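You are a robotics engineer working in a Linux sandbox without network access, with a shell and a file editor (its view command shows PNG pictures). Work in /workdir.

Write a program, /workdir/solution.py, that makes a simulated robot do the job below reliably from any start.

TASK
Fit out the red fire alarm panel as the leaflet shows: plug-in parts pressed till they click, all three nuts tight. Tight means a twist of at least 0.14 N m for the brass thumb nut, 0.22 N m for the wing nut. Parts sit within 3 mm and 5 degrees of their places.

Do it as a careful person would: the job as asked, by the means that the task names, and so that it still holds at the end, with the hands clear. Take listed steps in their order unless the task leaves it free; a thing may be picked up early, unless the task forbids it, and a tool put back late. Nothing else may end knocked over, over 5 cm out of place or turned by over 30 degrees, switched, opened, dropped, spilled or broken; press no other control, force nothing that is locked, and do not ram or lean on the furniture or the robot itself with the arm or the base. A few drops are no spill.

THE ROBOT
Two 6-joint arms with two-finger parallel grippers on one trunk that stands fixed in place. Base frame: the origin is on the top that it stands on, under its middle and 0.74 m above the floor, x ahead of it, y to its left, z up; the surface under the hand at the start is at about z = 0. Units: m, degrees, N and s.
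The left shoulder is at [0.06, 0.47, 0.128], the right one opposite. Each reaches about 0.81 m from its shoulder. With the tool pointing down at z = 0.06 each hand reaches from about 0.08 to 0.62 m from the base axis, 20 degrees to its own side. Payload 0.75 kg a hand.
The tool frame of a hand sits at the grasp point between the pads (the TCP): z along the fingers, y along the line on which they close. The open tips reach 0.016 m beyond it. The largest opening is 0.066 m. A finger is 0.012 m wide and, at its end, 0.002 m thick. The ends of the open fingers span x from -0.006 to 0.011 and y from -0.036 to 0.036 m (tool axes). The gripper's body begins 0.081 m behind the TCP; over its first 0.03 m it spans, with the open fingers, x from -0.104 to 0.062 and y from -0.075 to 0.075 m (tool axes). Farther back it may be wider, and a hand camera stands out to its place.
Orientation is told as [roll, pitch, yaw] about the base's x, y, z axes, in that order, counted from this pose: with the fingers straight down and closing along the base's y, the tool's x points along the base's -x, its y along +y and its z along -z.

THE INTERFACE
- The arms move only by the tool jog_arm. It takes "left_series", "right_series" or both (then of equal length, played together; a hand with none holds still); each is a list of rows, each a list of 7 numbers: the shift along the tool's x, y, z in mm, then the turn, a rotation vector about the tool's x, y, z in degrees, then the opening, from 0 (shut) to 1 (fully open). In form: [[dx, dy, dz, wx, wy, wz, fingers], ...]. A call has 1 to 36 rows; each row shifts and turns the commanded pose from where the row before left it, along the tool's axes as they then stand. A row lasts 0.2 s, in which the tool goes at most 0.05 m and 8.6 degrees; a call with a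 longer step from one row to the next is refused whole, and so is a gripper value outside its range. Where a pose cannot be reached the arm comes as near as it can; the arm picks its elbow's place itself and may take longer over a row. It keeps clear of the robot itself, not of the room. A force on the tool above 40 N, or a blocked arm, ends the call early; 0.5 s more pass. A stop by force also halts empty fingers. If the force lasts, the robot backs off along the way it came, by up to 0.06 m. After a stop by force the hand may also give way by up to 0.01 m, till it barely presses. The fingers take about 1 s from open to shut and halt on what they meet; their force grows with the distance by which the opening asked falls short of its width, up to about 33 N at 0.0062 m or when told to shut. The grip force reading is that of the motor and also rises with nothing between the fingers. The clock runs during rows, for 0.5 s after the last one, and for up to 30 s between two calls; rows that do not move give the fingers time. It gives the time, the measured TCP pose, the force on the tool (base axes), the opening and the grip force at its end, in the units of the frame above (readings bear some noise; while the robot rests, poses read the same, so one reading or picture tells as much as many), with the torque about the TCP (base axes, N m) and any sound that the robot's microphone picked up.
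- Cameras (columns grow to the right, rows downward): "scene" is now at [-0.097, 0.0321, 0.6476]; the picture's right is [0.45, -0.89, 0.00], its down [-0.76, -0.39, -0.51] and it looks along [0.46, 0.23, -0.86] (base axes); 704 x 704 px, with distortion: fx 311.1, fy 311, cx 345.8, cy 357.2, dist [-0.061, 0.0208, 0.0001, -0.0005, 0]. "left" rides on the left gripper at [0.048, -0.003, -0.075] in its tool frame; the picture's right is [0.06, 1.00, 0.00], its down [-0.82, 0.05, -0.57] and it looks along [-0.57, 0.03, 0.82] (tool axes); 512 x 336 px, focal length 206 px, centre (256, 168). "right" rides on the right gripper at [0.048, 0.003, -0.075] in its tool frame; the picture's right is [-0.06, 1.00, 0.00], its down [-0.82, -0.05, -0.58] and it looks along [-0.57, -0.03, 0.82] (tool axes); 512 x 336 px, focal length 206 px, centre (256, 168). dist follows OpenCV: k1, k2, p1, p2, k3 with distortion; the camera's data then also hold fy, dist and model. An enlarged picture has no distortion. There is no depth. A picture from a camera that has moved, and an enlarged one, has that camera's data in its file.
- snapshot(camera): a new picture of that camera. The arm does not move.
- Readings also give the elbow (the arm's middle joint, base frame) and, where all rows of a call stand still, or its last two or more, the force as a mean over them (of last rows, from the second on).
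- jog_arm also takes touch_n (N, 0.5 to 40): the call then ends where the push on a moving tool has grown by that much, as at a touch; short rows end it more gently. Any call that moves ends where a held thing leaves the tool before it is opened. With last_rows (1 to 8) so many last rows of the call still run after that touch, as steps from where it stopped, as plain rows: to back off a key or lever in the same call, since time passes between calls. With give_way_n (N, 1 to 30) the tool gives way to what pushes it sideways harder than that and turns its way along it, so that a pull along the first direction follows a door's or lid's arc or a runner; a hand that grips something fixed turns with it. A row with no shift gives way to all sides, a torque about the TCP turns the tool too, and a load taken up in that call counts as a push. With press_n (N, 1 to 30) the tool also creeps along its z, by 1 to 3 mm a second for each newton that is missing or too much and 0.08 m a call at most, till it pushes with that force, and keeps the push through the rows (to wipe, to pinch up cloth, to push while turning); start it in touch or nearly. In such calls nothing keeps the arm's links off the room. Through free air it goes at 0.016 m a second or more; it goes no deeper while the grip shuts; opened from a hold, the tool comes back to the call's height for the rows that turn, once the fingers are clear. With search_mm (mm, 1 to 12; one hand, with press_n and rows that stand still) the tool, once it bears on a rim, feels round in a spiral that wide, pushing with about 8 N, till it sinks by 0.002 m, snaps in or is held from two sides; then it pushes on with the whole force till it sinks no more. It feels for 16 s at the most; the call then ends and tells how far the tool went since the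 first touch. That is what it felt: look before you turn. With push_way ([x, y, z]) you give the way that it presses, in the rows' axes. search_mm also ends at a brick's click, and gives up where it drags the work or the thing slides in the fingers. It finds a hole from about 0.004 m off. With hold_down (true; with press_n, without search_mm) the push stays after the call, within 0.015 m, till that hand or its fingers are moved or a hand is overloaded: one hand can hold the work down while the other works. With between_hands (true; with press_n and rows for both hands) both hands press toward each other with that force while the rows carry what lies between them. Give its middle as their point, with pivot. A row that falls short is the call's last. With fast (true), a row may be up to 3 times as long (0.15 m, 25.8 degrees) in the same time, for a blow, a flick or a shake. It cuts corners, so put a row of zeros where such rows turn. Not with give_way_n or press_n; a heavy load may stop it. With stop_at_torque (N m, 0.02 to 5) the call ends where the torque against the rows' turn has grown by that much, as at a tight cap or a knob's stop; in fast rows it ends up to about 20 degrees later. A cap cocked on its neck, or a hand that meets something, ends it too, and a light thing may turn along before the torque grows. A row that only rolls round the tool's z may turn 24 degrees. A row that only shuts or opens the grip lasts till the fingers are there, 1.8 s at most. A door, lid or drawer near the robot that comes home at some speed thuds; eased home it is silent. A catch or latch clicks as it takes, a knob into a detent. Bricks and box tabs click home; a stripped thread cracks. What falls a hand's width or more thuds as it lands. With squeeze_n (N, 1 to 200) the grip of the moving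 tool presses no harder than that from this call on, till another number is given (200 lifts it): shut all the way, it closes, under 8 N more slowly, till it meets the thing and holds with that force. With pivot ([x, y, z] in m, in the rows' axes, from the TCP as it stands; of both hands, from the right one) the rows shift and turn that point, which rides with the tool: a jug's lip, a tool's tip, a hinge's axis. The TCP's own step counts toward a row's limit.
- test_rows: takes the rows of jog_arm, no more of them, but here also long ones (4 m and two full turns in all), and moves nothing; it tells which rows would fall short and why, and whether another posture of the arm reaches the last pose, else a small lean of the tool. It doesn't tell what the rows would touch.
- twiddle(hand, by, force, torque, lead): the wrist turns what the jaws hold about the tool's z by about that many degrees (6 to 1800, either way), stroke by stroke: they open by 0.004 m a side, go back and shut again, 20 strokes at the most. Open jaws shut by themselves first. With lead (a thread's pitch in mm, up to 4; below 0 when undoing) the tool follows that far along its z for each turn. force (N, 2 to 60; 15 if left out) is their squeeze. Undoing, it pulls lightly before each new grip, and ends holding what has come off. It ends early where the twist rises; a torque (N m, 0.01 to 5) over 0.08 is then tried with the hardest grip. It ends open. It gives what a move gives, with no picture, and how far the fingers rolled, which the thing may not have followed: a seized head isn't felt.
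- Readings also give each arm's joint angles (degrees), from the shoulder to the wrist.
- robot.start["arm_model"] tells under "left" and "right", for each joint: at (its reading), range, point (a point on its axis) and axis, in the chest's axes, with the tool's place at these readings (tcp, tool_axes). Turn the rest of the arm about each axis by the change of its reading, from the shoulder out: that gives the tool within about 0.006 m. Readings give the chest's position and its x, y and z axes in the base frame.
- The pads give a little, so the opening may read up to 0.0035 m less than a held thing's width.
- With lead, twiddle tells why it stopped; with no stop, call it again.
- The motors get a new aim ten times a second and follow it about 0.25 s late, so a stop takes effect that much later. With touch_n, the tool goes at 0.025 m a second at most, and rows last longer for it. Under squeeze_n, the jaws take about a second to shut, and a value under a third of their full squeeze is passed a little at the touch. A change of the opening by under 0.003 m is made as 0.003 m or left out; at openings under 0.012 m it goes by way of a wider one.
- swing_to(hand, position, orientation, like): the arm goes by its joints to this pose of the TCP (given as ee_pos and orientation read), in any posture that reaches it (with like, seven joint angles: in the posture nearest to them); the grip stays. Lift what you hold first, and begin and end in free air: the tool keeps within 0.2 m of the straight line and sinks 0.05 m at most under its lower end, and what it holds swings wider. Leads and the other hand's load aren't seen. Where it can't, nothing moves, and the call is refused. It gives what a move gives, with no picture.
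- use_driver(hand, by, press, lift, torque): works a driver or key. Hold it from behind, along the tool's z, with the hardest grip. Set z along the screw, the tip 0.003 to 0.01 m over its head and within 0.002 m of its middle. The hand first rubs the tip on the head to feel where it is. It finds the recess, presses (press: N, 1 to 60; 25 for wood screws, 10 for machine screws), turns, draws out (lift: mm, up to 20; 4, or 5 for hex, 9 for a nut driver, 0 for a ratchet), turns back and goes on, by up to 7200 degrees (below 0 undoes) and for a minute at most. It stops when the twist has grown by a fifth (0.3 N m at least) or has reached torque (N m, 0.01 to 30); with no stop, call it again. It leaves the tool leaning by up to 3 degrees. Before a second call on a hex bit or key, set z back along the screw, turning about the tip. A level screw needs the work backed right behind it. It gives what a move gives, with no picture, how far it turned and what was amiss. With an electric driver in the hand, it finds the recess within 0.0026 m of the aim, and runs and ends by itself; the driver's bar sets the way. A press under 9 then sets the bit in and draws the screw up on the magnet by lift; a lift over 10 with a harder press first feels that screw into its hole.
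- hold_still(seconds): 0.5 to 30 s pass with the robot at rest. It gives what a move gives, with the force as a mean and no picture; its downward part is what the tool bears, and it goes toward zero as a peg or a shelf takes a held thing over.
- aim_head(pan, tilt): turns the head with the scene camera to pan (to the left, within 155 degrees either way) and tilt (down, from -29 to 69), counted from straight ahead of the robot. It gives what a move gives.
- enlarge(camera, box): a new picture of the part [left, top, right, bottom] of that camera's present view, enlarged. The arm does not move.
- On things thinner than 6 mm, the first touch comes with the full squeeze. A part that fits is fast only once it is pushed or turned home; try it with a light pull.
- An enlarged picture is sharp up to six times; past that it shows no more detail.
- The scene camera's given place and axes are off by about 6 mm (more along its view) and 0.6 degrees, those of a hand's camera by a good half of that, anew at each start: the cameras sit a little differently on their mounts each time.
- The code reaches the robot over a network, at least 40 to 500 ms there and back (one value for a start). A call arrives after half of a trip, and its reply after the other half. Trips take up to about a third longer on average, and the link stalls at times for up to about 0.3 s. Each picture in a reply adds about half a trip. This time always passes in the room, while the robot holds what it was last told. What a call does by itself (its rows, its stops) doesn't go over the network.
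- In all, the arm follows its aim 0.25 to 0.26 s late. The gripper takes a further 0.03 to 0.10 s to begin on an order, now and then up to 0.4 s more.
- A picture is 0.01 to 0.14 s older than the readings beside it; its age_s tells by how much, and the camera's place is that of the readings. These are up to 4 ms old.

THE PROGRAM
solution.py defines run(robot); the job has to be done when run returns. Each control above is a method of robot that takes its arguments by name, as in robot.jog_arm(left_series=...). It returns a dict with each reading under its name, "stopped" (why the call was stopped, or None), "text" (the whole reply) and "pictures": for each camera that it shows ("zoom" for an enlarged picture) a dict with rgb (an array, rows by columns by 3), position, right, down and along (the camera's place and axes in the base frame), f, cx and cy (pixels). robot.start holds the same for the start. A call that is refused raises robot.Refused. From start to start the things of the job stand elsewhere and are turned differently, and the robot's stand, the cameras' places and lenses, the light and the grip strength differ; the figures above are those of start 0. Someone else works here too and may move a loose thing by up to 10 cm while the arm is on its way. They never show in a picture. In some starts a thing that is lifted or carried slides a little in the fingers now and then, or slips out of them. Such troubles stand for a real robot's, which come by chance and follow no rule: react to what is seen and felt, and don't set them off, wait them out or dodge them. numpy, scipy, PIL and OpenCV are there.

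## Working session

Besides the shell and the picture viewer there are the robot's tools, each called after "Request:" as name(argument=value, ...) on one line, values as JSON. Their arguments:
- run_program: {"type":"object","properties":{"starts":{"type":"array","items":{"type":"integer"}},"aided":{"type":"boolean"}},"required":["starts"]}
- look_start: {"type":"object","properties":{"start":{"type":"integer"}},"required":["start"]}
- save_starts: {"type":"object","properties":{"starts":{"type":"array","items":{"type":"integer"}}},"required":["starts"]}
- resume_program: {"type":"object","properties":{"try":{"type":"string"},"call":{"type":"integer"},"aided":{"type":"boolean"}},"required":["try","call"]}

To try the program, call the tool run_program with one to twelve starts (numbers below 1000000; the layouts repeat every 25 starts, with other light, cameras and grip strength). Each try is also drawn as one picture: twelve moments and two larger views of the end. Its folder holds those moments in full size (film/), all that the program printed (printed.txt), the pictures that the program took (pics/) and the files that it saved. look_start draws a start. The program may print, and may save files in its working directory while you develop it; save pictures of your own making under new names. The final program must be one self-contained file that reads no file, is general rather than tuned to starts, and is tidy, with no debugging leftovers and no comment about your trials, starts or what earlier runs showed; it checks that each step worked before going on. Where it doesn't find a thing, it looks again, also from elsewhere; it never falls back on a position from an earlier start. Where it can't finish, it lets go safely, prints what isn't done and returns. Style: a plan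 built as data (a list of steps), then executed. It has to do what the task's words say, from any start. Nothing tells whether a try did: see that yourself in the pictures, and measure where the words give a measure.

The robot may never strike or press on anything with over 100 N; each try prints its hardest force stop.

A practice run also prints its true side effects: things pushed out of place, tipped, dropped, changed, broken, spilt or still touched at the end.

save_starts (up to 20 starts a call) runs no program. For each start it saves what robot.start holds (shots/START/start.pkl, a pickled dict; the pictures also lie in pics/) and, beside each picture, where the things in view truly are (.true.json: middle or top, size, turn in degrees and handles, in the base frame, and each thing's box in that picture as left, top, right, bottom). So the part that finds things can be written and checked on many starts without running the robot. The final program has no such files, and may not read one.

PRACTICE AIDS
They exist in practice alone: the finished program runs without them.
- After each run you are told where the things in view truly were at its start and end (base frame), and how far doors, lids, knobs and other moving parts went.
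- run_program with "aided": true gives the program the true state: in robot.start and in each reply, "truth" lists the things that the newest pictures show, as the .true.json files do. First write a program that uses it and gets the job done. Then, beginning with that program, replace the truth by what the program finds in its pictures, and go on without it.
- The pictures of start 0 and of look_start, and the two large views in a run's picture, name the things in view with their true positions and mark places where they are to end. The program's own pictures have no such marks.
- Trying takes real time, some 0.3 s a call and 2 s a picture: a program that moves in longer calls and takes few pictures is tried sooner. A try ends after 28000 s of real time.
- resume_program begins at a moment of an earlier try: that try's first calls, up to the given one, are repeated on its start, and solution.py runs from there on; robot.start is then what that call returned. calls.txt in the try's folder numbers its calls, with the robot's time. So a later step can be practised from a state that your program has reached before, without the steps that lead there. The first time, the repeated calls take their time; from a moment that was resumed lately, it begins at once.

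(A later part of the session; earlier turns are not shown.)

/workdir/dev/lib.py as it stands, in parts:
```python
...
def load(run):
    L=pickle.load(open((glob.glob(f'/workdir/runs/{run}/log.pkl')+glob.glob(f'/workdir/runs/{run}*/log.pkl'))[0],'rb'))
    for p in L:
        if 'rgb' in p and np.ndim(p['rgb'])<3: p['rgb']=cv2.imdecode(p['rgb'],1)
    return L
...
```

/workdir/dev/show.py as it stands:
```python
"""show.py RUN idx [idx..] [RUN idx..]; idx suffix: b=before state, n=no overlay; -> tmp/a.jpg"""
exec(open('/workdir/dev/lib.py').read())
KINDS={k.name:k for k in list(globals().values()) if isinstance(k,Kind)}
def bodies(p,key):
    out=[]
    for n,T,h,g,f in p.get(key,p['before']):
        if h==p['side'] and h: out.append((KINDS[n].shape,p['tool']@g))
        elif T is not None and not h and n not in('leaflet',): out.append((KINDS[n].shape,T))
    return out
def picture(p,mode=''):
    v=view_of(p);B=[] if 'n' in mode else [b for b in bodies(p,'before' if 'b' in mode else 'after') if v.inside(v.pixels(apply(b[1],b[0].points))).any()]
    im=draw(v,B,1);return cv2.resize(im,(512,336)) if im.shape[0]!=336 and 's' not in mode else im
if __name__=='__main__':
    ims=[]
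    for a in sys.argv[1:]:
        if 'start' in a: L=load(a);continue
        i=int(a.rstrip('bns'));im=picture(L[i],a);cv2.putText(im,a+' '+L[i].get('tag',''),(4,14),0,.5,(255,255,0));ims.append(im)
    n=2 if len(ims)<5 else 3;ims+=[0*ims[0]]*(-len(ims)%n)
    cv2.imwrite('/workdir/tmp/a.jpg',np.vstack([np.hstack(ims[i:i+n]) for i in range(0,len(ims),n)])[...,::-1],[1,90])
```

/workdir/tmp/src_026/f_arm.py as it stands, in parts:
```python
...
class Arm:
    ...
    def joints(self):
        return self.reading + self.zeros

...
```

Request:
run_program(starts=[87,88,89,90,91,92,93,94,95,96,97,98])

```text
start 87: the program ran to its end; ended at 6 s after 4 calls; force stops 0; side effects: none; picture: runs/026_start87/film.png
truly, at the start (base frame, m): red panel case middle [0.354, 0.3, 0.042], turned -88.0 degrees; main circuit board middle [0.161, 0.636, 0.027], turned 5.0 degrees; standby battery middle [0.393, 0.608, 0.031], turned 93.0 degrees; standby battery middle [0.534, 0.687, 0.031], turned -43.0 degrees; power supply middle [0.56, 0.568, 0.023], turned 45.0 degrees; yellow battery strap middle [0.505, 0.28, 0.006], turned -90.0 degrees; orange terminal plug middle [0.152, -0.067, 0.007], turned -128.0 degrees; blue terminal plug middle [0.12, 0.315, 0.007], turned 30.0 degrees; yellow terminal plug middle [0.324, -0.099, 0.013], turned 101.0 degrees; white terminal plug middle [0.24, -0.181, 0.007], turned -112.0 degrees; blue zone card middle [0.42, 0.063, 0.026], turned -90.0 degrees; blue zone card middle [0.42, 0.011, 0.026], turned -90.0 degrees; grey relay middle [0.33, -0.199, 0.008], turned -35.0 degrees; grey relay middle [0.349, -0.026, 0.014], turned -161.0 degrees; red fuse carrier middle [0.164, 0.095, 0.005], turned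 31.0 degrees; red fuse carrier middle [0.376, 0.111, 0.005], turned -18.0 degrees
truly, at the end (base frame, m): red panel case middle [0.354, 0.3, 0.042], turned -88.0 degrees; main circuit board middle [0.161, 0.636, 0.027], turned 5.0 degrees; standby battery middle [0.393, 0.608, 0.031], turned 93.0 degrees; standby battery middle [0.534, 0.687, 0.031], turned -43.0 degrees; power supply middle [0.56, 0.568, 0.023], turned 45.0 degrees; yellow battery strap middle [0.505, 0.28, 0.006], turned -90.0 degrees; orange terminal plug middle [0.152, -0.067, 0.007], turned -128.0 degrees; blue terminal plug middle [0.12, 0.315, 0.007], turned 30.0 degrees; yellow terminal plug middle [0.324, -0.099, 0.013], turned 101.0 degrees; white terminal plug middle [0.24, -0.181, 0.007], turned -112.0 degrees; blue zone card middle [0.42, 0.063, 0.026], turned -90.0 degrees; blue zone card middle [0.42, 0.011, 0.026], turned -90.0 degrees; grey relay middle [0.33, -0.199, 0.008], turned -35.0 degrees; grey relay middle [0.349, -0.026, 0.014], turned -161.0 degrees; red fuse carrier middle [0.164, 0.095, 0.005], turned 31.0 degrees; red fuse carrier middle [0.376, 0.111, 0.005], turned -18.0 degrees
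  r = _umath_linalg.det(a, signature=signature)
Mishap: SVD did not converge.
Mishap: SVD did not converge.
Mishap: SVD did not converge.
Mishap: SVD did not converge.
Mishap: SVD did not converge.
Mishap: SVD did not converge.
Mishap: SVD did not converge.
Mishap: SVD did not converge.
Mishap: matmul: Input operand 0 does not have enough dimensions (has 0, gufunc core with signature (n?,k),(k,m?)->(n?,m?) requires 1).
Mishap: matmul: Input operand 0 does not have enough dimensions (has 0, gufunc core with signature (n?,k),(k,m?)->(n?,m?) requires 1).
Mishap: matmul: Input operand 0 does not have enough dimensions (has 0, gufunc core with signature (n?,k),(k,m?)->(n?,m?) requires 1).
Mishap: matmul: Input operand 0 does not have enough dimensions (has 0, gufunc core with signature (n?,k),(k,m?)->(n?,m?) requires 1).
Mishap: matmul: Input operand 0 does not have enough dimensions (has 0, gufunc core with signature (n?,k),(k,m?)->(n?,m?) requires 1).
Mishap: matmul: Input operand 0 does not have enough dimensions (has 0, gufunc core with signature (n?,k),(k,m?)->(n?,m?) requires 1).
Mishap: matmul: Input operand 0 does not have enough dimensions (has 0, gufunc core with signature (n?,k),(k,m?)->(n?,m?) requires 1).
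Mishap: matmul: Input operand 0 does not have enough dimensions (has 0, gufunc core with signature (n?,k),(k,m?)->(n?,m?) requires 1).
FAILED 0
Mishap: SVD did not converge.
Mishap: SVD did not converge.
Mishap: SVD did not converge.
Mishap: SVD did not converge.
Mishap: SVD did not converge.
Mishap: SVD did not converge.
Mishap: SVD did not converge.
Mishap: SVD did not converge.
Mishap: SVD did not converge.
Mishap: SVD did not converge.
Mishap: SVD did not converge.
Mishap: SVD did not converge.
Mishap: SVD did not converge.
Mishap: SVD did not converge.
Mishap: SVD did not converge.
Mishap: SVD did not converge.
cpu 1 s, 94 MB

start 88: the program ran to its end; ended at 2123 s after 1505 calls; force stops 0; side effects: none; picture: runs/026_start88/film.png
truly, at the start (base frame, m): red panel case middle [0.35, 0.03, 0.042], turned -90.0 degrees; main circuit board middle [0.304, 0.379, 0.027], turned 28.0 degrees; standby battery middle [0.556, 0.411, 0.031], turned -104.0 degrees; standby battery middle [0.477, 0.446, 0.031], turned 82.0 degrees; power supply middle [0.166, 0.038, 0.023], turned 54.0 degrees; yellow battery strap middle [0.502, 0.062, 0.006], turned -90.0 degrees; orange terminal plug middle [0.188, -0.464, 0.007], turned 98.0 degrees; blue terminal plug middle [0.129, -0.218, 0.007], turned -97.0 degrees; yellow terminal plug middle [0.157, -0.116, 0.007], turned 126.0 degrees; white terminal plug middle [0.206, -0.081, 0.007], turned -8.0 degrees; blue zone card middle [0.42, -0.187, 0.026], turned -90.0 degrees; blue zone card middle [0.42, -0.239, 0.026], turned -90.0 degrees; grey relay middle [0.218, -0.146, 0.011], turned 103.0 degrees; grey relay middle [0.246, -0.388, 0.011], turned -87.0 degrees; red fuse carrier middle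 [0.503, -0.181, 0.005], turned -58.0 degrees; red fuse carrier middle [0.43, -0.358, 0.011], turned 1.0 degrees
truly, at the end (base frame, m): red panel case middle [0.347, 0.031, 0.042], turned -89.0 degrees; main circuit board middle [0.389, 0.052, 0.03], turned -89.0 degrees; standby battery middle [0.285, 0.006, 0.037], turned -89.0 degrees; standby battery middle [0.284, 0.117, 0.037], turned 91.0 degrees; power supply middle [0.402, -0.087, 0.029], turned 91.0 degrees; yellow battery strap middle [0.285, 0.061, 0.065], turned -89.0 degrees; orange terminal plug middle [0.425, 0.109, 0.029], turned -89.0 degrees; blue terminal plug middle [0.425, 0.071, 0.029], turned -89.0 degrees; yellow terminal plug middle [0.426, 0.033, 0.029], turned -89.0 degrees; white terminal plug middle [0.426, -0.005, 0.029], turned -89.0 degrees; blue zone card middle [0.381, 0.094, 0.038], turned -89.0 degrees; blue zone card middle [0.38, 0.128, 0.038], turned -88.0 degrees; grey relay middle [0.392, 0.01, 0.03], turned -89.0 degrees; grey relay middle [0.392, -0.022, 0.03], turned -89.0 degrees; red fuse carrier middle [0.354, 0.027, 0.028], turned 90.0 degrees; red fuse carrier middle [0.353, 0.063, 0.028], turned 91.0 degrees
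cpu 203 s, 297 MB

start 89: the program ran to its end; ended at 2556 s after 1492 calls; force stops 0; side effects: none; picture: runs/026_start89/film.png
truly, at the start (base frame, m): red panel case middle [0.245, 0.089, 0.042], turned 2.0 degrees; main circuit board middle [0.248, 0.498, 0.029], turned -109.0 degrees; standby battery middle [0.491, 0.578, 0.031], turned 40.0 degrees; standby battery middle [0.399, 0.458, 0.031], turned -50.0 degrees; power supply middle [0.162, 0.313, 0.023], turned -45.0 degrees; yellow battery strap middle [0.442, 0.295, 0.006], turned -12.0 degrees; orange terminal plug middle [0.072, -0.232, 0.007], turned 63.0 degrees; blue terminal plug middle [0.346, -0.248, 0.013], turned 49.0 degrees; yellow terminal plug middle [0.135, -0.092, 0.007], turned 146.0 degrees; white terminal plug middle [0.497, -0.007, 0.007], turned -61.0 degrees; blue zone card middle [0.42, -0.087, 0.026], turned -90.0 degrees; blue zone card middle [0.42, -0.139, 0.026], turned -90.0 degrees; grey relay middle [0.442, 0.011, 0.008], turned 97.0 degrees; grey relay middle [0.338, -0.171, 0.014], turned 176.0 degrees; red fuse carrier middle [0.541, -0.153, 0.005], turned 71.0 degrees; red fuse carrier middle [0.289, -0.138, 0.011], turned 160.0 degrees
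truly, at the end (base frame, m): red panel case middle [0.245, 0.089, 0.042], turned 2.0 degrees; main circuit board middle [0.222, 0.13, 0.03], turned 2.0 degrees; standby battery middle [0.271, 0.028, 0.037], turned -177.0 degrees; standby battery middle [0.161, 0.023, 0.037], turned 3.0 degrees; power supply middle [0.36, 0.146, 0.029], turned 2.0 degrees; yellow battery strap middle [0.214, 0.025, 0.065], turned 2.0 degrees; orange terminal plug middle [0.164, 0.164, 0.029], turned 2.0 degrees; blue terminal plug middle [0.202, 0.165, 0.029], turned 3.0 degrees; yellow terminal plug middle [0.24, 0.167, 0.029], turned 2.0 degrees; white terminal plug middle [0.278, 0.169, 0.029], turned 3.0 degrees; blue zone card middle [0.147, 0.119, 0.038], turned 2.0 degrees; blue zone card middle [0.181, 0.12, 0.038], turned -177.0 degrees; grey relay middle [0.296, 0.135, 0.03], turned -178.0 degrees; grey relay middle [0.264, 0.134, 0.03], turned 2.0 degrees; red fuse carrier middle [0.248, 0.095, 0.028], turned 2.0 degrees; red fuse carrier middle [0.212, 0.094, 0.028], turned -178.0 degrees
Mishap: the power supply did not enter its seat.
cpu 136 s, 302 MB

start 90: the program ran to its end; ended at 3070 s after 1779 calls; force stops 0; side effects: none; picture: runs/026_start90/film.png
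truly, at the start (base frame, m): red panel case middle [0.3, 0.03, 0.042], turned -90.0 degrees; main circuit board middle [0.019, 0.21, 0.023], turned 61.0 degrees; standby battery middle [0.582, 0.315, 0.031], turned -132.0 degrees; standby battery middle [0.47, 0.354, 0.031], turned -139.0 degrees; power supply middle [0.327, 0.261, 0.023], turned 64.0 degrees; yellow battery strap middle [0.451, 0.113, 0.006], turned -91.0 degrees; orange terminal plug middle [0.457, -0.035, 0.007], turned -139.0 degrees; blue terminal plug middle [0.322, -0.357, 0.013], turned 166.0 degrees; yellow terminal plug middle [0.083, -0.23, 0.007], turned -134.0 degrees; white terminal plug middle [0.095, -0.35, 0.007], turned -141.0 degrees; blue zone card middle [0.373, -0.184, 0.026], turned -90.0 degrees; blue zone card middle [0.373, -0.236, 0.026], turned -90.0 degrees; grey relay middle [0.127, 0.048, 0.008], turned 138.0 degrees; grey relay middle [0.535, -0.22, 0.008], turned -24.0 degrees; red fuse carrier middle [0.071, -0.136, 0.005], turned -180.0 degrees; red fuse carrier middle [0.185, -0.413, 0.005], turned 161.0 degrees
truly, at the end (base frame, m): red panel case middle [0.298, 0.031, 0.042], turned -89.0 degrees; main circuit board middle [0.34, 0.052, 0.03], turned -89.0 degrees; standby battery middle [0.235, 0.118, 0.037], turned 91.0 degrees; standby battery middle [0.236, 0.006, 0.037], turned 90.0 degrees; power supply middle [0.352, -0.087, 0.029], turned -90.0 degrees; yellow battery strap middle [0.236, 0.061, 0.065], turned -90.0 degrees; orange terminal plug middle [0.376, 0.109, 0.029], turned -90.0 degrees; blue terminal plug middle [0.376, 0.071, 0.029], turned -89.0 degrees; yellow terminal plug middle [0.376, 0.033, 0.029], turned -89.0 degrees;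 white terminal plug middle [0.377, -0.005, 0.029], turned -90.0 degrees; blue zone card middle [0.331, 0.128, 0.038], turned -90.0 degrees; blue zone card middle [0.332, 0.094, 0.038], turned -89.0 degrees; grey relay middle [0.343, 0.01, 0.03], turned -89.0 degrees; grey relay middle [0.343, -0.022, 0.03], turned 91.0 degrees; red fuse carrier middle [0.304, 0.064, 0.028], turned -90.0 degrees; red fuse carrier middle [0.304, 0.027, 0.028], turned -90.0 degrees
Mishap: the orange plug did not enter its seat.
Mishap: the right arm was stopped: None.
Mishap: the fuse went awry in its socket.
Mishap: the left arm was stopped: stopped in row 6 (left hand): the held thing left the tool; the commanded pose is now the measured one.
Mishap: the left arm was stopped: stopped in row 5 (left hand): the held thing left the tool; the commanded pose is now the measured one.
cpu 221 s, 290 MB

start 91: the program ran to its end; ended at 2460 s after 1624 calls; force stops 1, the hardest at 40 N; side effects: none; picture: runs/026_start91/film.png
truly, at the start (base frame, m): red panel case middle [0.342, 0.082, 0.042], turned -92.0 degrees; main circuit board middle [0.332, 0.452, 0.025], turned -176.0 degrees; standby battery middle [0.592, 0.479, 0.031], turned 109.0 degrees; standby battery middle [0.502, 0.342, 0.031], turned 2.0 degrees; power supply middle [0.374, 0.349, 0.023], turned 105.0 degrees; yellow battery strap middle [0.493, 0.085, 0.006], turned -90.0 degrees; orange terminal plug middle [0.498, -0.068, 0.007], turned 7.0 degrees; blue terminal plug middle [0.307, -0.17, 0.013], turned -79.0 degrees; yellow terminal plug middle [0.517, -0.308, 0.007], turned -166.0 degrees; white terminal plug middle [0.119, -0.014, 0.007], turned -8.0 degrees; blue zone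 card middle [0.42, -0.137, 0.026], turned -90.0 degrees; blue zone card middle [0.42, -0.189, 0.026], turned -90.0 degrees; grey relay middle [0.472, -0.179, 0.014], turned -13.0 degrees; grey relay middle [0.136, 0.035, 0.008], turned -164.0 degrees; red fuse carrier middle [0.478, -0.213, 0.011], turned -17.0 degrees; red fuse carrier middle [0.217, -0.209, 0.011], turned 131.0 degrees
truly, at the end (base frame, m): red panel case middle [0.34, 0.084, 0.042], turned -92.0 degrees; main circuit board middle [0.383, 0.104, 0.03], turned -92.0 degrees; standby battery middle [0.281, 0.173, 0.037], turned -92.0 degrees; standby battery middle [0.276, 0.065, 0.037], turned -92.0 degrees; power supply middle [0.387, -0.036, 0.029], turned -93.0 degrees; yellow battery strap middle [0.278, 0.12, 0.065], turned -92.0 degrees; orange terminal plug middle [0.421, 0.159, 0.029], turned -92.0 degrees; blue terminal plug middle [0.42, 0.121, 0.029], turned -92.0 degrees; yellow terminal plug middle [0.418, 0.083, 0.029], turned -92.0 degrees; white terminal plug middle [0.417, 0.045, 0.029], turned -92.0 degrees; blue zone card middle [0.377, 0.146, 0.038], turned -92.0 degrees; blue zone card middle [0.378, 0.18, 0.038], turned 88.0 degrees; grey relay middle [0.382, 0.03, 0.03], turned 88.0 degrees; grey relay middle [0.383, 0.061, 0.03], turned -92.0 degrees; red fuse carrier middle [0.346, 0.081, 0.028], turned -92.0 degrees; red fuse carrier middle [0.347, 0.117, 0.029], turned 88.0 degrees
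Mishap: the thumb nut is not where it was.
Mishap: the thumb nut cannot be looked at.
Mishap: the thumb nut cannot be looked at.
Mishap: the thumb nut cannot be looked at.
Mishap: the thumb nut cannot be looked at.
Mishap: the thumb nut cannot be looked at.
Mishap: the thumb nut cannot be looked at.
Mishap: the thumb nut cannot be looked at.
FAILED 1
Mishap: the blue plug did not enter its seat.
Mishap: the blue plug did not enter its seat.
Mishap: the relay is not where it was.
cpu 262 s, 305 MB

start 92: the program ran to its end; ended at 2539 s after 1602 calls; force stops 0; side effects: none; picture: runs/026_start92/film.png
truly, at the start (base frame, m): red panel case middle [0.35, -0.02, 0.042], turned -90.0 degrees; main circuit board middle [0.174, 0.243, 0.028], turned 5.0 degrees; standby battery middle [0.377, 0.42, 0.031], turned -100.0 degrees; standby battery middle [0.564, 0.388, 0.031], turned -66.0 degrees; power supply middle [0.491, 0.274, 0.023], turned 144.0 degrees; yellow battery strap middle [0.505, -0.02, 0.006], turned -90.0 degrees; orange terminal plug middle [0.47, -0.4, 0.013], turned -166.0 degrees; blue terminal plug middle [0.594, -0.265, 0.007], turned -67.0 degrees; yellow terminal plug middle [0.356, -0.504, 0.007], turned 90.0 degrees; white terminal plug middle [0.425, -0.364, 0.013], turned -82.0 degrees; blue zone card middle [0.42, -0.237, 0.026], turned -90.0 degrees; blue zone card middle [0.42, -0.289, 0.026], turned -90.0 degrees; grey relay middle [0.192, -0.092, 0.008], turned 126.0 degrees; grey relay middle [0.127, -0.017, 0.008], turned -168.0 degrees; red fuse carrier middle [0.158, -0.238, 0.005], turned -101.0 degrees; red fuse carrier middle [0.492, -0.144, 0.005], turned -148.0 degrees
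truly, at the end (base frame, m): red panel case middle [0.347, -0.018, 0.042], turned -89.0 degrees; main circuit board middle [0.39, 0.002, 0.03], turned -89.0 degrees; standby battery middle [0.285, -0.042, 0.037], turned -89.0 degrees; standby battery middle [0.284, 0.068, 0.037], turned -89.0 degrees; power supply middle [0.4, -0.136, 0.029], turned 91.0 degrees; yellow battery strap middle [0.284, 0.012, 0.065], turned -90.0 degrees; orange terminal plug middle [0.425, 0.059, 0.029], turned -89.0 degrees; blue terminal plug middle [0.425, 0.021, 0.029], turned -89.0 degrees; yellow terminal plug middle [0.426, -0.017, 0.029], turned -89.0 degrees; white terminal plug middle [0.426, -0.055, 0.029], turned -89.0 degrees; blue zone card middle [0.381, 0.078, 0.038], turned 90.0 degrees; blue zone card middle [0.381, 0.044, 0.038], turned -89.0 degrees; grey relay middle [0.393, -0.072, 0.03], turned -89.0 degrees; grey relay middle [0.392, -0.04, 0.03], turned -89.0 degrees; red fuse carrier middle [0.353, 0.013, 0.028], turned 91.0 degrees; red fuse carrier middle [0.354, -0.023, 0.028], turned 91.0 degrees
Mishap: the thumb nut is not where it was.
Mishap: the thumb nut is not where it was.
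Mishap: the fingers missed the wing nut.
Mishap: the wing nut is not where it was.
cpu 205 s, 284 MB

start 93: the program ran to its end; ended at 3328 s after 1767 calls; force stops 0; side effects: none; picture: runs/026_start93/film.png
truly, at the start (base frame, m): red panel case middle [0.35, -0.02, 0.042], turned -90.0 degrees; main circuit board middle [0.049, 0.219, 0.023], turned -50.0 degrees; standby battery middle [0.402, 0.295, 0.031], turned 27.0 degrees; standby battery middle [0.59, 0.403, 0.031], turned 68.0 degrees; power supply middle [0.315, 0.202, 0.023], turned 22.0 degrees; yellow battery strap middle [0.508, -0.042, 0.006], turned -86.0 degrees; orange terminal plug middle [0.38, -0.3, 0.013], turned -174.0 degrees; blue terminal plug middle [0.163, -0.141, 0.007], turned 7.0 degrees; yellow terminal plug middle [0.507, -0.181, 0.007], turned -66.0 degrees; white terminal plug middle [0.373, -0.254, 0.013], turned -145.0 degrees; blue zone card middle [0.441, -0.224, 0.026], turned -88.0 degrees; blue zone card middle [0.443, -0.276, 0.026], turned -88.0 degrees; grey relay middle [0.351, -0.46, 0.008], turned -78.0 degrees; grey relay middle [0.19, 0.052, 0.008], turned -124.0 degrees; red fuse carrier middle [0.393, -0.445, 0.005], turned -99.0 degrees; red fuse carrier middle [0.2, -0.218, 0.005], turned 133.0 degrees
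truly, at the end (base frame, m): red panel case middle [0.35, -0.02, 0.042], turned -90.0 degrees; main circuit board middle [0.392, 0.0, 0.03], turned -90.0 degrees; standby battery middle [0.287, -0.044, 0.037], turned -90.0 degrees; standby battery middle [0.287, 0.067, 0.037], turned -90.0 degrees; power supply middle [0.401, -0.139, 0.029], turned 90.0 degrees; yellow battery strap middle [0.288, 0.011, 0.065], turned -90.0 degrees; orange terminal plug middle [0.428, 0.057, 0.029], turned -90.0 degrees; blue terminal plug middle [0.428, 0.019, 0.029], turned -90.0 degrees; yellow terminal plug middle [0.428, -0.019, 0.029], turned -90.0 degrees; white terminal plug middle [0.428, -0.057, 0.029], turned -90.0 degrees; blue zone card middle [0.384, 0.076, 0.038], turned 90.0 degrees; blue zone card middle [0.384, 0.042, 0.038], turned 89.0 degrees; grey relay middle [0.394, -0.074, 0.03], turned 90.0 degrees; grey relay middle [0.394, -0.042, 0.03], turned -90.0 degrees; red fuse carrier middle [0.356, 0.012, 0.028], turned 90.0 degrees; red fuse carrier middle [0.356, -0.024, 0.028], turned 90.0 degrees
Mishap: the fingers missed the orange plug.
Mishap: the orange plug is not where it was.
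Mishap: the display is not where it was.
Mishap: the display is not where it was.
Mishap: the display is not where it was.
Mishap: the display is not where it was.
Mishap: the display is not where it was.
Mishap: the display is not where it was.
Mishap: the fingers missed the display.
Mishap: the display is not where it was.
FAILED 14
Mishap: the battery is not where it was.
cpu 421 s, 294 MB

start 94: the program ran to its end; ended at 2286 s after 1579 calls; force stops 1, the hardest at 41 N; side effects: none; picture: runs/026_start94/film.png
truly, at the start (base frame, m): red panel case middle [0.35, 0.38, 0.042], turned -90.0 degrees; main circuit board middle [0.217, 0.746, 0.028], turned 116.0 degrees; standby battery middle [0.422, 0.611, 0.031], turned 87.0 degrees; standby battery middle [0.475, 0.765, 0.031], turned -73.0 degrees; power supply middle [0.169, 0.286, 0.023], turned 143.0 degrees; yellow battery strap middle [0.505, 0.38, 0.006], turned -90.0 degrees; orange terminal plug middle [0.474, 0.179, 0.013], turned 120.0 degrees; blue terminal plug middle [0.154, 0.151, 0.007], turned -23.0 degrees; yellow terminal plug middle [0.392, 0.001, 0.013], turned 172.0 degrees; white terminal plug middle [0.4, 0.058, 0.013], turned -22.0 degrees; blue zone card middle [0.421, 0.172, 0.026], turned -92.0 degrees; blue zone card middle [0.42, 0.12, 0.026], turned -92.0 degrees; grey relay middle [0.465, 0.116, 0.014], turned -172.0 degrees; grey relay middle [0.272, 0.186, 0.014], turned 18.0 degrees; red fuse carrier middle [0.543, 0.112, 0.005], turned -6.0 degrees; red fuse carrier middle [0.354, 0.194, 0.011], turned 66.0 degrees
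truly, at the end (base frame, m): red panel case middle [0.349, 0.381, 0.042], turned -90.0 degrees; main circuit board middle [0.391, 0.402, 0.03], turned -90.0 degrees; standby battery middle [0.286, 0.468, 0.037], turned 90.0 degrees; standby battery middle [0.286, 0.358, 0.037], turned 90.0 degrees; power supply middle [0.401, 0.263, 0.029], turned -90.0 degrees; yellow battery strap middle [0.286, 0.414, 0.065], turned 90.0 degrees; orange terminal plug middle [0.427, 0.459, 0.029], turned -90.0 degrees; blue terminal plug middle [0.427, 0.421, 0.029], turned -90.0 degrees; yellow terminal plug middle [0.427, 0.383, 0.029], turned -90.0 degrees; white terminal plug middle [0.427, 0.345, 0.029], turned -90.0 degrees; blue zone card middle [0.383, 0.478, 0.038], turned -90.0 degrees; blue zone card middle [0.383, 0.444, 0.038], turned -90.0 degrees; grey relay middle [0.393, 0.36, 0.03], turned -90.0 degrees; grey relay middle [0.393, 0.328, 0.03], turned -90.0 degrees; red fuse carrier middle [0.355, 0.378, 0.028], turned -90.0 degrees; red fuse carrier middle [0.355, 0.413, 0.029], turned -89.0 degrees
Mishap: the yellow plug has swivelled in the fingers.
Mishap: the yellow plug is not where it was.
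Mishap: the yellow plug is not where it was.
Mishap: the left arm was stopped: stopped in row 3 (left hand): the force on the tool passed its limit at 41 N (the readings are from after the stop); the commanded pose is now the measured one.
Mishap: the left arm was stopped: stopped in row 6 (left hand): the held thing left the tool; the commanded pose is now the measured one.
cpu 181 s, 302 MB

start 95: the program ran to its end; ended at 2347 s after 1614 calls; force stops 0; side effects: none; picture: runs/026_start95/film.png
truly, at the start (base frame, m): red panel case middle [0.337, 0.087, 0.042], turned -88.0 degrees; main circuit board middle [0.239, 0.411, 0.029], turned -88.0 degrees; standby battery middle [0.38, 0.573, 0.031], turned -98.0 degrees; standby battery middle [0.549, 0.418, 0.031], turned 132.0 degrees; power supply middle [0.424, 0.37, 0.023], turned 14.0 degrees; yellow battery strap middle [0.492, 0.156, 0.006], turned -85.0 degrees; orange terminal plug middle [0.237, -0.354, 0.007], turned -58.0 degrees; blue terminal plug middle [0.171, 0.21, 0.007], turned -18.0 degrees; yellow terminal plug middle [0.413, -0.32, 0.013], turned -106.0 degrees; white terminal plug middle [0.138, 0.121, 0.007], turned -1.0 degrees; blue zone card middle [0.42, -0.137, 0.026], turned -90.0 degrees; blue zone card middle [0.42, -0.189, 0.026], turned -90.0 degrees; grey relay middle [0.121, 0.061, 0.008], turned -94.0 degrees; grey relay middle [0.468, -0.286, 0.014], turned 29.0 degrees; red fuse carrier middle [0.387, -0.256, 0.011], turned 51.0 degrees; red fuse carrier middle [0.215, -0.156, 0.011], turned -69.0 degrees
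truly, at the end (base frame, m): red panel case middle [0.335, 0.088, 0.042], turned -87.0 degrees; main circuit board middle [0.378, 0.109, 0.03], turned -87.0 degrees; standby battery middle [0.268, 0.173, 0.037], turned -87.0 degrees; standby battery middle [0.274, 0.062, 0.037], turned 93.0 degrees; power supply middle [0.393, -0.028, 0.029], turned -87.0 degrees; yellow battery strap middle [0.271, 0.116, 0.065], turned 93.0 degrees; orange terminal plug middle [0.411, 0.168, 0.029], turned -87.0 degrees; blue terminal plug middle [0.413, 0.13, 0.029], turned -87.0 degrees; yellow terminal plug middle [0.414, 0.092, 0.029], turned -88.0 degrees; white terminal plug middle [0.416, 0.054, 0.029], turned -87.0 degrees; blue zone card middle [0.366, 0.185, 0.039], turned 93.0 degrees; blue zone card middle [0.368, 0.151, 0.038], turned -88.0 degrees; grey relay middle [0.383, 0.036, 0.03], turned 93.0 degrees; grey relay middle [0.382, 0.068, 0.03], turned -87.0 degrees; red fuse carrier middle [0.341, 0.12, 0.028], turned 93.0 degrees; red fuse carrier middle [0.343, 0.084, 0.028], turned 93.0 degrees
Mishap: the relay is not where it was.
Mishap: the left arm was stopped: stopped in row 6 (left hand): the held thing left the tool; the commanded pose is now the measured one.
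cpu 219 s, 292 MB

start 96: the program ran to its end; ended at 2285 s after 1747 calls; force stops 0; side effects: none; picture: runs/026_start96/film.png
truly, at the start (base frame, m): red panel case middle [0.346, -0.017, 0.042], turned -92.0 degrees; main circuit board middle [0.099, 0.176, 0.026], turned 60.0 degrees; standby battery middle [0.426, 0.444, 0.031], turned -180.0 degrees; standby battery middle [0.573, 0.249, 0.031], turned 7.0 degrees; power supply middle [0.335, 0.286, 0.023], turned 26.0 degrees; yellow battery strap middle [0.499, 0.033, 0.006], turned -90.0 degrees; orange terminal plug middle [0.334, -0.507, 0.007], turned -10.0 degrees; blue terminal plug middle [0.604, -0.302, 0.007], turned -18.0 degrees; yellow terminal plug middle [0.138, -0.1, 0.007], turned 90.0 degrees; white terminal plug middle [0.285, -0.486, 0.007], turned 122.0 degrees; blue zone card middle [0.42, -0.237, 0.026], turned -90.0 degrees; blue zone card middle [0.42, -0.289, 0.026], turned -90.0 degrees; grey relay middle [0.492, -0.108, 0.008], turned -165.0 degrees; grey relay middle [0.076, -0.089, 0.008], turned 28.0 degrees; red fuse carrier middle [0.362, -0.275, 0.011], turned 165.0 degrees; red fuse carrier middle [0.135, -0.369, 0.005], turned -25.0 degrees
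truly, at the end (base frame, m): red panel case middle [0.339, -0.018, 0.042], turned -92.0 degrees; main circuit board middle [0.383, 0.0, 0.03], turned -92.0 degrees; standby battery middle [0.281, 0.071, 0.037], turned 88.0 degrees; standby battery middle [0.276, -0.039, 0.037], turned -92.0 degrees; power supply middle [0.386, -0.139, 0.029], turned -92.0 degrees; yellow battery strap middle [0.278, 0.015, 0.065], turned -93.0 degrees; orange terminal plug middle [0.421, 0.056, 0.029], turned -92.0 degrees; blue terminal plug middle [0.419, 0.018, 0.029], turned -92.0 degrees; yellow terminal plug middle [0.418, -0.02, 0.029], turned -93.0 degrees; white terminal plug middle [0.416, -0.058, 0.029], turned -92.0 degrees; blue zone card middle [0.378, 0.077, 0.038], turned 87.0 degrees; blue zone card middle [0.376, 0.043, 0.038], turned -93.0 degrees; grey relay middle [0.382, -0.074, 0.03], turned 88.0 degrees; grey relay middle [0.383, -0.042, 0.03], turned -92.0 degrees; red fuse carrier middle [0.347, 0.014, 0.028], turned 88.0 degrees; red fuse carrier middle [0.346, -0.022, 0.028], turned 88.0 degrees
Mishap: the thumb nut is not where it was.
Mishap: the thumb nut is not where it was.
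Mishap: the yellow plug went awry in its socket.
Mishap: the fingers did not get round the wing nut.
cpu 221 s, 283 MB

start 97: the program ran to its end; ended at 2316 s after 1601 calls; force stops 0; side effects: none; picture: runs/026_start97/film.png
truly, at the start (base frame, m): red panel case middle [0.3, 0.08, 0.042], turned -90.0 degrees; main circuit board middle [0.1, 0.254, 0.014], turned -92.0 degrees; standby battery middle [0.434, 0.348, 0.031], turned 155.0 degrees; standby battery middle [0.419, 0.528, 0.031], turned -21.0 degrees; power supply middle [0.326, 0.322, 0.023], turned -135.0 degrees; yellow battery strap middle [0.455, 0.08, 0.006], turned -90.0 degrees; orange terminal plug middle [0.151, -0.06, 0.007], turned 40.0 degrees; blue terminal plug middle [0.415, -0.103, 0.011], turned -74.0 degrees; yellow terminal plug middle [0.055, -0.171, 0.007], turned 64.0 degrees; white terminal plug middle [0.172, -0.146, 0.013], turned 179.0 degrees; blue zone card middle [0.37, -0.137, 0.026], turned -90.0 degrees; blue zone card middle [0.37, -0.189, 0.026], turned -90.0 degrees; grey relay middle [0.136, 0.003, 0.008], turned -155.0 degrees; grey relay middle [0.063, -0.082, 0.008], turned 57.0 degrees; red fuse carrier middle [0.081, -0.268, 0.005], turned -26.0 degrees; red fuse carrier middle [0.579, -0.245, 0.005], turned 50.0 degrees
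truly, at the end (base frame, m): red panel case middle [0.298, 0.082, 0.042], turned -89.0 degrees; main circuit board middle [0.34, 0.104, 0.03], turned -89.0 degrees; standby battery middle [0.235, 0.058, 0.037], turned 91.0 degrees; standby battery middle [0.235, 0.167, 0.037], turned -89.0 degrees; power supply middle [0.351, -0.034, 0.029], turned 91.0 degrees; yellow battery strap middle [0.235, 0.112, 0.065], turned -89.0 degrees; orange terminal plug middle [0.375, 0.161, 0.029], turned -89.0 degrees; blue terminal plug middle [0.375, 0.123, 0.029], turned -89.0 degrees; yellow terminal plug middle [0.376, 0.085, 0.029], turned -89.0 degrees; white terminal plug middle [0.377, 0.047, 0.029], turned -89.0 degrees; blue zone card middle [0.33, 0.179, 0.038], turned -89.0 degrees; blue zone card middle [0.331, 0.146, 0.038], turned -89.0 degrees; grey relay middle [0.342, 0.062, 0.03], turned 91.0 degrees; grey relay middle [0.343, 0.03, 0.03], turned -89.0 degrees; red fuse carrier middle [0.304, 0.079, 0.028], turned -89.0 degrees; red fuse carrier middle [0.303, 0.115, 0.028], turned 91.0 degrees
cpu 232 s, 287 MB

start 98: the program ran to its end; ended at 2546 s after 1550 calls; force stops 0; side effects: none; picture: runs/026_start98/film.png
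truly, at the start (base frame, m): red panel case middle [0.254, 0.024, 0.042], turned -90.0 degrees; main circuit board middle [0.124, 0.277, 0.023], turned 1.0 degrees; standby battery middle [0.398, 0.242, 0.031], turned -12.0 degrees; standby battery middle [0.369, 0.343, 0.031], turned 2.0 degrees; power supply middle [0.361, 0.433, 0.023], turned -65.0 degrees; yellow battery strap middle [0.446, -0.003, 0.006], turned -85.0 degrees; orange terminal plug middle [0.379, -0.281, 0.013], turned -59.0 degrees; blue terminal plug middle [0.08, -0.163, 0.007], turned 129.0 degrees; yellow terminal plug middle [0.583, -0.249, 0.007], turned -90.0 degrees; white terminal plug middle [0.307, -0.445, 0.007], turned 86.0 degrees; blue zone card middle [0.37, -0.187, 0.026], turned -90.0 degrees; blue zone card middle [0.37, -0.239, 0.026], turned -90.0 degrees; grey relay middle [0.292, -0.169, 0.014], turned 58.0 degrees; grey relay middle [0.107, 0.015, 0.008], turned -90.0 degrees; red fuse carrier middle [0.178, -0.364, 0.011], turned 120.0 degrees; red fuse carrier middle [0.295, -0.325, 0.011], turned -37.0 degrees
truly, at the end (base frame, m): red panel case middle [0.254, 0.024, 0.042], turned -90.0 degrees; main circuit board middle [0.296, 0.044, 0.03], turned -90.0 degrees; standby battery middle [0.191, 0.11, 0.037], turned -90.0 degrees; standby battery middle [0.191, 0.001, 0.037], turned -90.0 degrees; power supply middle [0.305, -0.094, 0.029], turned 90.0 degrees; yellow battery strap middle [0.191, 0.056, 0.065], turned -89.0 degrees; orange terminal plug middle [0.332, 0.101, 0.029], turned -90.0 degrees; blue terminal plug middle [0.332, 0.063, 0.029], turned -90.0 degrees; yellow terminal plug middle [0.332, 0.025, 0.029], turned -90.0 degrees; white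 terminal plug middle [0.332, -0.013, 0.029], turned -90.0 degrees; blue zone card middle [0.288, 0.12, 0.038], turned 90.0 degrees; blue zone card middle [0.288, 0.086, 0.038], turned -90.0 degrees; grey relay middle [0.298, 0.002, 0.03], turned -90.0 degrees; grey relay middle [0.298, -0.03, 0.03], turned 90.0 degrees; red fuse carrier middle [0.26, 0.02, 0.028], turned 90.0 degrees; red fuse carrier middle [0.26, 0.056, 0.028], turned 90.0 degrees
Mishap: the blue plug did not enter its seat.
cpu 235 s, 284 MB
```

```bash
cd /workdir; head -40 runs/026_start87/trace.txt | cut -c1-220; cat src/e_kinematics.py; cat runs/026_start87/calls.txt
```

```text
 * survey
   1s swing moved [0. 0. 0.] bias was [0. 0. 0. 0. 0. 0.] 
   4s l n=8 d=[-104.5  223.8   64.7] err=[ 1.   0.1 -0.7 -0.   0.   0.1] F=[9.3 0.2 7.1]   
   5s swing moved [-0.1  0.1 -0.1] bias was [ 0.  -0.1 -0.   0.   0.1  0.1] 
TROUBLE unexpected Traceback (most recent call last):
  File "solution.py", line 2700, in persist
    if work():
       ~~~~^^
  File "solution.py", line 2195, in prepare
    calibration = self.find_case()
  File "solution.py", line 2184, in find_case
    views = self.survey(SCENERY[:3]).views
            ~~~~~~~~~~~^^^^^^^^^^^^^
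  File "solution.py", line 2771, in g
    r=f(*a,**k)
  File "solution.py", line 2771, in g
    r=f(*a,**k)
  File "solution.py", line 2138, in survey
    self.park(arm)
    ~~~~~~~~~^^^^^
  File "solution.py", line 2771, in g
    r=f(*a,**k)
  File "solution.py", line 2126, in park
    self.travel(arm, goal)
    ~~~~~~~~~~~^^^^^^^^^^^
  File "solution.py", line 2113, in travel
    arm.go(travel_path(arm, q := joint_angles(arm.shoulder, above), own, fixed))
    ~~~~~~^^^^^^^^^^^^^^^^^^^^^^^^^^^^^^^^^^^^^^^^^^^^^^^^^^^^^^^^^^^^^^^^^^^^^^
  File "solution.py", line 1062, in go
    if not self.follow(path, **options):
           ~~~~~~~~~~~^^^^^^^^^^^^^^^^^
  File "solution.py", line 2771, in g
    r=f(*a,**k)
  File "solution.py", line 2771, in g
    r=f(*a,**k)
  File "solution.py", line 1007, in follow
    self.swing(self.joints)
    ~~~~~~~~~~^^^^^^^^^^^^^
  File "solution.py", line 2772, in g
    if after: after(r,b,*a,**k)
# ---------------------------------------------------------------------------
# Kinematics. A chain is the shoulder's pose and six joints, all counted as on the right arm.
# ---------------------------------------------------------------------------

ELBOW = np.array([0.0598, 0.0, 0.3])
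FOREARM = 0.2999
WRIST_TO_TOOL = 0.1997
JOINT_LOW = np.array([-175, -104, 2, -175, -105, -175]) * DEG
JOINT_HIGH = np.array([175, 70, 178, 175, 126, 175]) * DEG


def joint_frames(shoulder, q):
    """The frame after each joint, and last the tool's."""
    steps = (turn(z=q[0]), turn(y=q[1]), shift(*ELBOW) @ turn(y=q[2]), shift(z=FOREARM) @ turn(z=q[3]),
             turn(y=q[4]), turn(z=q[5]), shift(z=WRIST_TO_TOOL))
    return list(itertools.accumulate(steps, np.matmul, initial=shoulder))[1:]


def tool_pose(shoulder, q):
    return joint_frames(shoulder, q)[-1]


def joint_rates(shoulder, q):
    """The tool's step for a turn of each joint."""
    *frames, tool = joint_frames(shoulder, q)
    axes = np.array([T[:3, k] for T, k in zip(frames, (2, 1, 1, 2, 1, 2))])
    return np.c_[np.cross(axes, [tool[:3, 3] - T[:3, 3] for T in frames]), axes].T


def joint_angles(shoulder, T):
    """The joints for one or many tool poses, elbow up and wrist bent down; not numbers where out of reach."""
    T = inverse(shoulder) @ T
    x, y, z = np.moveaxis(T[..., :3, 3] - WRIST_TO_TOOL * T[..., :3, 2], -1, 0)
    upper, lead = norm(ELBOW), math.atan2(ELBOW[0], ELBOW[2])
    out = np.hypot(x, y)
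    cosine = (out ** 2 + z ** 2 - upper ** 2 - FOREARM ** 2) / (2 * upper * FOREARM)
    bend = np.arccos(np.where(np.abs(cosine) <= 1, cosine, np.nan))
    waist = np.arctan2(y, x)
    rise = np.arctan2(out, z) - np.arctan2(FOREARM * np.sin(bend), upper + FOREARM * np.cos(bend))
    c, s, cp, sp = np.cos(waist), np.sin(waist), np.cos(rise + bend), np.sin(rise + bend)
    forearm = np.stack([c * cp, s * cp, -sp, -s, c, 0 * c, c * sp, s * sp, cp], -1).reshape(*waist.shape, 3, 3)
    W = forearm @ T[..., :3, :3]
    return np.stack([waist, rise - lead, bend + lead, np.arctan2(W[..., 1, 2], W[..., 0, 2]),
                     np.arccos(np.clip(W[..., 2, 2], -1, 1)), np.arctan2(W[..., 2, 1], -W[..., 2, 0])], -1)


1 0.9 s swing_to
2 3.8 s jog_arm
3 4.8 s swing_to
4 5.9 s swing_to
```

```bash
cd /workdir && awk '/^STEP 1 /{f=1} /^STEP 2 /{f=0} f' runs/026_start91/trace.txt | grep -v "swing\| n=" | cut -c1-200 | head -40;  echo; awk '/^STEP 14 /{f=1} /^STEP 15 /{f=0} f' runs/026_start93/trace.txt | grep -v "swing\| n=" | cut -c1-220 | head -70
```

```text
STEP 1 thumb nut 0.0189s
 route thumb nut l seat  cost 1.3 w=20 cpu 32
 * examine
TROUBLE the thumb nut is not where it was #61 [0.05, 0.04, 0.04, 0.05]
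 * recover
 * survey
 survey #71 missing []
 route thumb nut l seat  cost 2.4 w=20 cpu 41
 * examine
TROUBLE the thumb nut cannot be looked at #71 [0.0, 0.0, 0.0, 0.0]
 * recover
 route thumb nut l seat  cost 2.4 w=20 cpu 43
 * examine
TROUBLE the thumb nut cannot be looked at #71 [0.0, 0.0, 0.0, 0.0]
 * recover
 route thumb nut l seat  cost 2.4 w=20 cpu 45
 * examine
TROUBLE the thumb nut cannot be looked at #71 [0.0, 0.0, 0.0, 0.0]
 * recover
 route thumb nut l seat  cost 2.4 w=20 cpu 46
 * examine
TROUBLE the thumb nut cannot be looked at #71 [0.0, 0.0, 0.0, 0.0]
 * recover
 route thumb nut l seat  cost 2.4 w=20 cpu 47
 * examine
TROUBLE the thumb nut cannot be looked at #71 [0.0, 0.0, 0.0, 0.0]
 * recover
 route thumb nut l seat  cost 2.4 w=20 cpu 49
 * examine
TROUBLE the thumb nut cannot be looked at #71 [0.0, 0.0, 0.0, 0.0]
 * recover
 route thumb nut l seat  cost 2.4 w=20 cpu 51
 * examine
TROUBLE the thumb nut cannot be looked at #71 [0.0, 0.0, 0.0, 0.0]
 * recover
FAILED 1

STEP 14 display 0.02100s
 route display r station  cost 18.3 w=48 cpu 216
 * examine
  sight #243 [0.15, 0.17, 0.23, 0.2, 0.41, 0.09, 0.1, 0.28, 0.09, 0.33, 0.3, 0.46, 0.1, 0.16, 0.37] [  19.1  -31.5   28.2 -104.4  -14.6 -141.9] at [ 280.1 -265.2   29.3] low 3.1
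 route display r station  cost 22.9 w=14 cpu 221
 * pick
  sight #244 [0.57, 0.56, 0.57, 0.42] [-2.  -3.7 -2.3 -0.7 -1.9  1.4] at [ 278.1 -268.8   27. ] low 1.2
  sight #245 [0.32, 0.32, 0.32, 0.26, 0.3, 0.26, 0.32, 0.29, 0.17, 0.18, 0.23, 0.18, 0.17, 0.16, 0.16] [-0.5 -1.9 -3.2  1.4 -1.6 -2.1] at [ 277.6 -270.7   23.8] low -2.8
 route display r station  cost 22.8 w=14 cpu 225
 * pick
  sight #246 [0.52, 0.52, 0.52, 0.39] [-0.7 -0.8  3.7 -0.8 -2.9  1.9] at [ 276.9 -271.5   27.5] low 1.5
TROUBLE the display is not where it was #247 [0.23, 0.12, 0.13, 0.3]
 * recover
 route display r station  cost 22.8 w=14 cpu 229
 * examine
  sight #249 [0.22, 0.24, 0.4, 0.35, 0.37, 0.36, 0.19, 0.21, 0.33, 0.15, 0.45, 0.4, 0.57, 0.47, 0.45] [  5.8   0.4  -7.3 168.7   7.8 -46.4] at [ 282.7 -271.2   20.2] low -3.1
 route display r station  cost 19.2 w=64 cpu 232
 * pick
TROUBLE the display is not where it was #250 [0.1, 0.2, 0.13, 0.19]
 * recover
 route display r station  cost 19.1 w=64 cpu 234
 * examine
  sight #252 [0.32, 0.43, 0.58, 0.24, 0.24, 0.08, 0.08, 0.17, 0.41, 0.44, 0.44, 0.37, 0.6, 0.61, 0.59, 0.32] [ 4.2 -1.4  0.3 -0.8  2.1  0.3] at [ 287.9 -272.6   29.2] low 5.9
 route display r station  cost 18.7 w=64 cpu 236
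 * pick
  sight #253 [0.17, 0.23, 0.22, 0.41, 0.41, 0.15, 0.26, 0.31, 0.33, 0.4, 0.44, 0.25, 0.23, 0.56, 0.19] [ -7.6  11.4  -3.8  -5.3 -22.1   2.7] at [ 280.3 -261.2   25.3] low -3.5
 route display r station  cost 20.8 w=64 cpu 238
 * examine
TROUBLE the display is not where it was #255 [0.25, 0.13, 0.16, 0.43]
 * recover
 * survey
 survey #265 missing []
 route display r station  cost 18.4 w=48 cpu 258
 * examine
TROUBLE the display is not where it was #267 [0.43, 0.36, 0.26, 0.31]
 * recover
 * survey
 survey #277 missing []
 route display r station  cost 18.4 w=48 cpu 278
 * examine
  sight #279 [0.2, 0.22, 0.19, 0.33, 0.12, 0.12, 0.11, 0.28, 0.12, 0.56, 0.63, 0.29, 0.55, 0.49, 0.42] [  3.1 -35.7  17.3  -0.4 133.9  -9.3] at [ 267.8 -267.9   23.4] low -0.3
 route display r station  cost 20.0 w=64 cpu 280
 * pick
  sight #280 [0.12, 0.15, 0.16, 0.22, 0.22, 0.52, 0.4, 0.15, 0.41, 0.21, 0.36, 0.19, 0.4, 0.22, 0.17, 0.35] [  1.4   6.3   1.3  -5.1 154.5  -0. ] at [ 269.2 -261.6   24.7] low -1.0
 route display r station  cost 18.7 w=64 cpu 283
 * examine
TROUBLE the display is not where it was #282 [0.5, 0.47, 0.47, 0.48]
 * recover
 * survey
 survey #292 missing ['display']
 * seek
 route display r station  cost 19.5 w=48 cpu 318
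 * examine
TROUBLE the display is not where it was #297 [0.36, 0.44, 0.42, 0.29]
 * recover
 * survey
 survey #307 missing []
 route display l station  cost 21.2 w=48 cpu 339
 * examine
  sight #309 [0.13, 0.32, 0.29, 0.6, 0.09, 0.51, 0.34, 0.13, 0.12, 0.2, 0.09, 0.16, 0.31, 0.34, 0.39, 0.3] [  10.4  -10.2   32.3   22.2 -102.8 -130. ] at [123.3 300.4  38.9] low 3.7
 route display l station  cost 6.7 w=48 cpu 343
 * pick
  sight #310 [0.58, 0.49, 0.56] [ 2.   5.2 -2.5 10.   1.8 -1. ] at [125.4 305.6  36.4] low -0.1
 route display l station  cost 10.9 w=48 cpu 348
 * pick
  sight #311 [0.34, 0.32, 0.38, 0.34, 0.37, 0.36, 0.36, 0.51, 0.15, 0.36, 0.34, 0.46, 0.49, 0.5, 0.34, 0.25] [ 6.8  2.6 -1.5 -3.8 -8.7 -1.2] at [132.2 308.1  34.9] low 1.9
 route display l station  cost 11.0 w=48 cpu 354
 * examine
  sight #313 [0.33, 0.38, 0.41, 0.34, 0.35, 0.41, 0.45, 0.37, 0.36, 0.51, 0.51, 0.48, 0.51, 0.53, 0.22] [ -4.8   0.6  -7.3   5.4 -66.4  -5.7] at [127.4 308.7  27.6] low -7.6
 route display l station  cost 25.4 w=14 cpu 360
```

```bash
cd /workdir && python3 - <<'EOF'
exec(open('/workdir/dev/lib.py').read())
import json
print(glob.glob('runs/026_start87/pics/*'))
print(open('runs/026_start87/trace.txt').read()[1500:3300])
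print(pickle.load(open('runs/026_start87/joints.pkl','rb')))
EOF
python3 dev/show.py 026_start93 242n 243n 244 245n 246n 249 252 279 280n
```

```text
['runs/026_start87/pics/000_scene.png', 'runs/026_start87/pics/000_left.json', 'runs/026_start87/pics/000_left.png', 'runs/026_start87/pics/000_scene.json', 'runs/026_start87/pics/000_right.png', 'runs/026_start87/pics/000_right.json']
b,*a,**k)
              ~~~~~^^^^^^^^^^^^
  File "solution.py", line 2818, in <lambda>
    wrap(Arm,'swing',lambda r,b,A,q:tr(f"   {A.reply['clock']:.0f}s swing moved {difference(A.tool,b[0])[:3]*1000} bias was {b[1]/DEG}",'' if A.aim_known else 'AIM UNKNOWN'),lambda A,q:(A.tool,A.bias))
                                                                                 ~~~~~~~~~~^^^^^^^^^^^^^
  File "solution.py", line 81, in difference
    return np.r_[A[:3, 3] - B[:3, 3], rotation_vector(A[:3, :3] @ B[:3, :3].T)]
                                      ~~~~~~~~~~~~~~~^^^^^^^^^^^^^^^^^^^^^^^^^
  File "solution.py", line 38, in rotation_vector
    return Rotation.from_matrix(matrix[:3, :3]).as_rotvec()
           ~~~~~~~~~~~~~~~~~~~~^^^^^^^^^^^^^^^^
  File "scipy/spatial/transform/_rotation.pyx", line 1159, in scipy.spatial.transform._rotation.Rotation.from_matrix
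    u, s, vh = gufunc(a, signature=signature)
               ~~~~~~^^^^^^^^^^^^^^^^^^^^^^^^
    raise LinAlgError("SVD did not converge")
numpy.linalg.LinAlgError: SVD did not converge

 * recover
 * survey
TROUBLE unexpected Traceback (most recent call last):
  File "solution.py", line 2700, in persist
    if work():
       ~~~~^^
  File "solution.py", line 2195, in prepare
    calibration = self.find_case()
  File "solution.py", line 2184, in find_case
    views = self.survey(SCENERY[:3]).views
            ~~~~~~~~~~~^^^^^^^^^^^^^
  File "solution.py", line 2771, in g
    r=f(*a,**k)
  File 
[('left', 3.8, array([-0.596, -0.042,  1.6  , -0.001,  1.594, -0.596]), array([-0.596, -0.042,  1.6  , -0.001,  1.594, -0.596]), array([ 0.165, -0.546,  1.834,  0.   ,  1.853,  0.164]), array([ 0.168, -0.565,  1.833, -0.001,  1.86 ,  0.168]), array([ 0.166, -0.548,  1.833,  0.   ,  1.856,  0.166]), array([ 0.   , -0.001, -0.   ,  0.   ,  0.002,  0.001]), True, False, {}, [-9.5, -31.2, 0.0, 105.1, 0.0, 106.2, -9.4], 'case', array([9.32, 0.18, 7.08]))]
```

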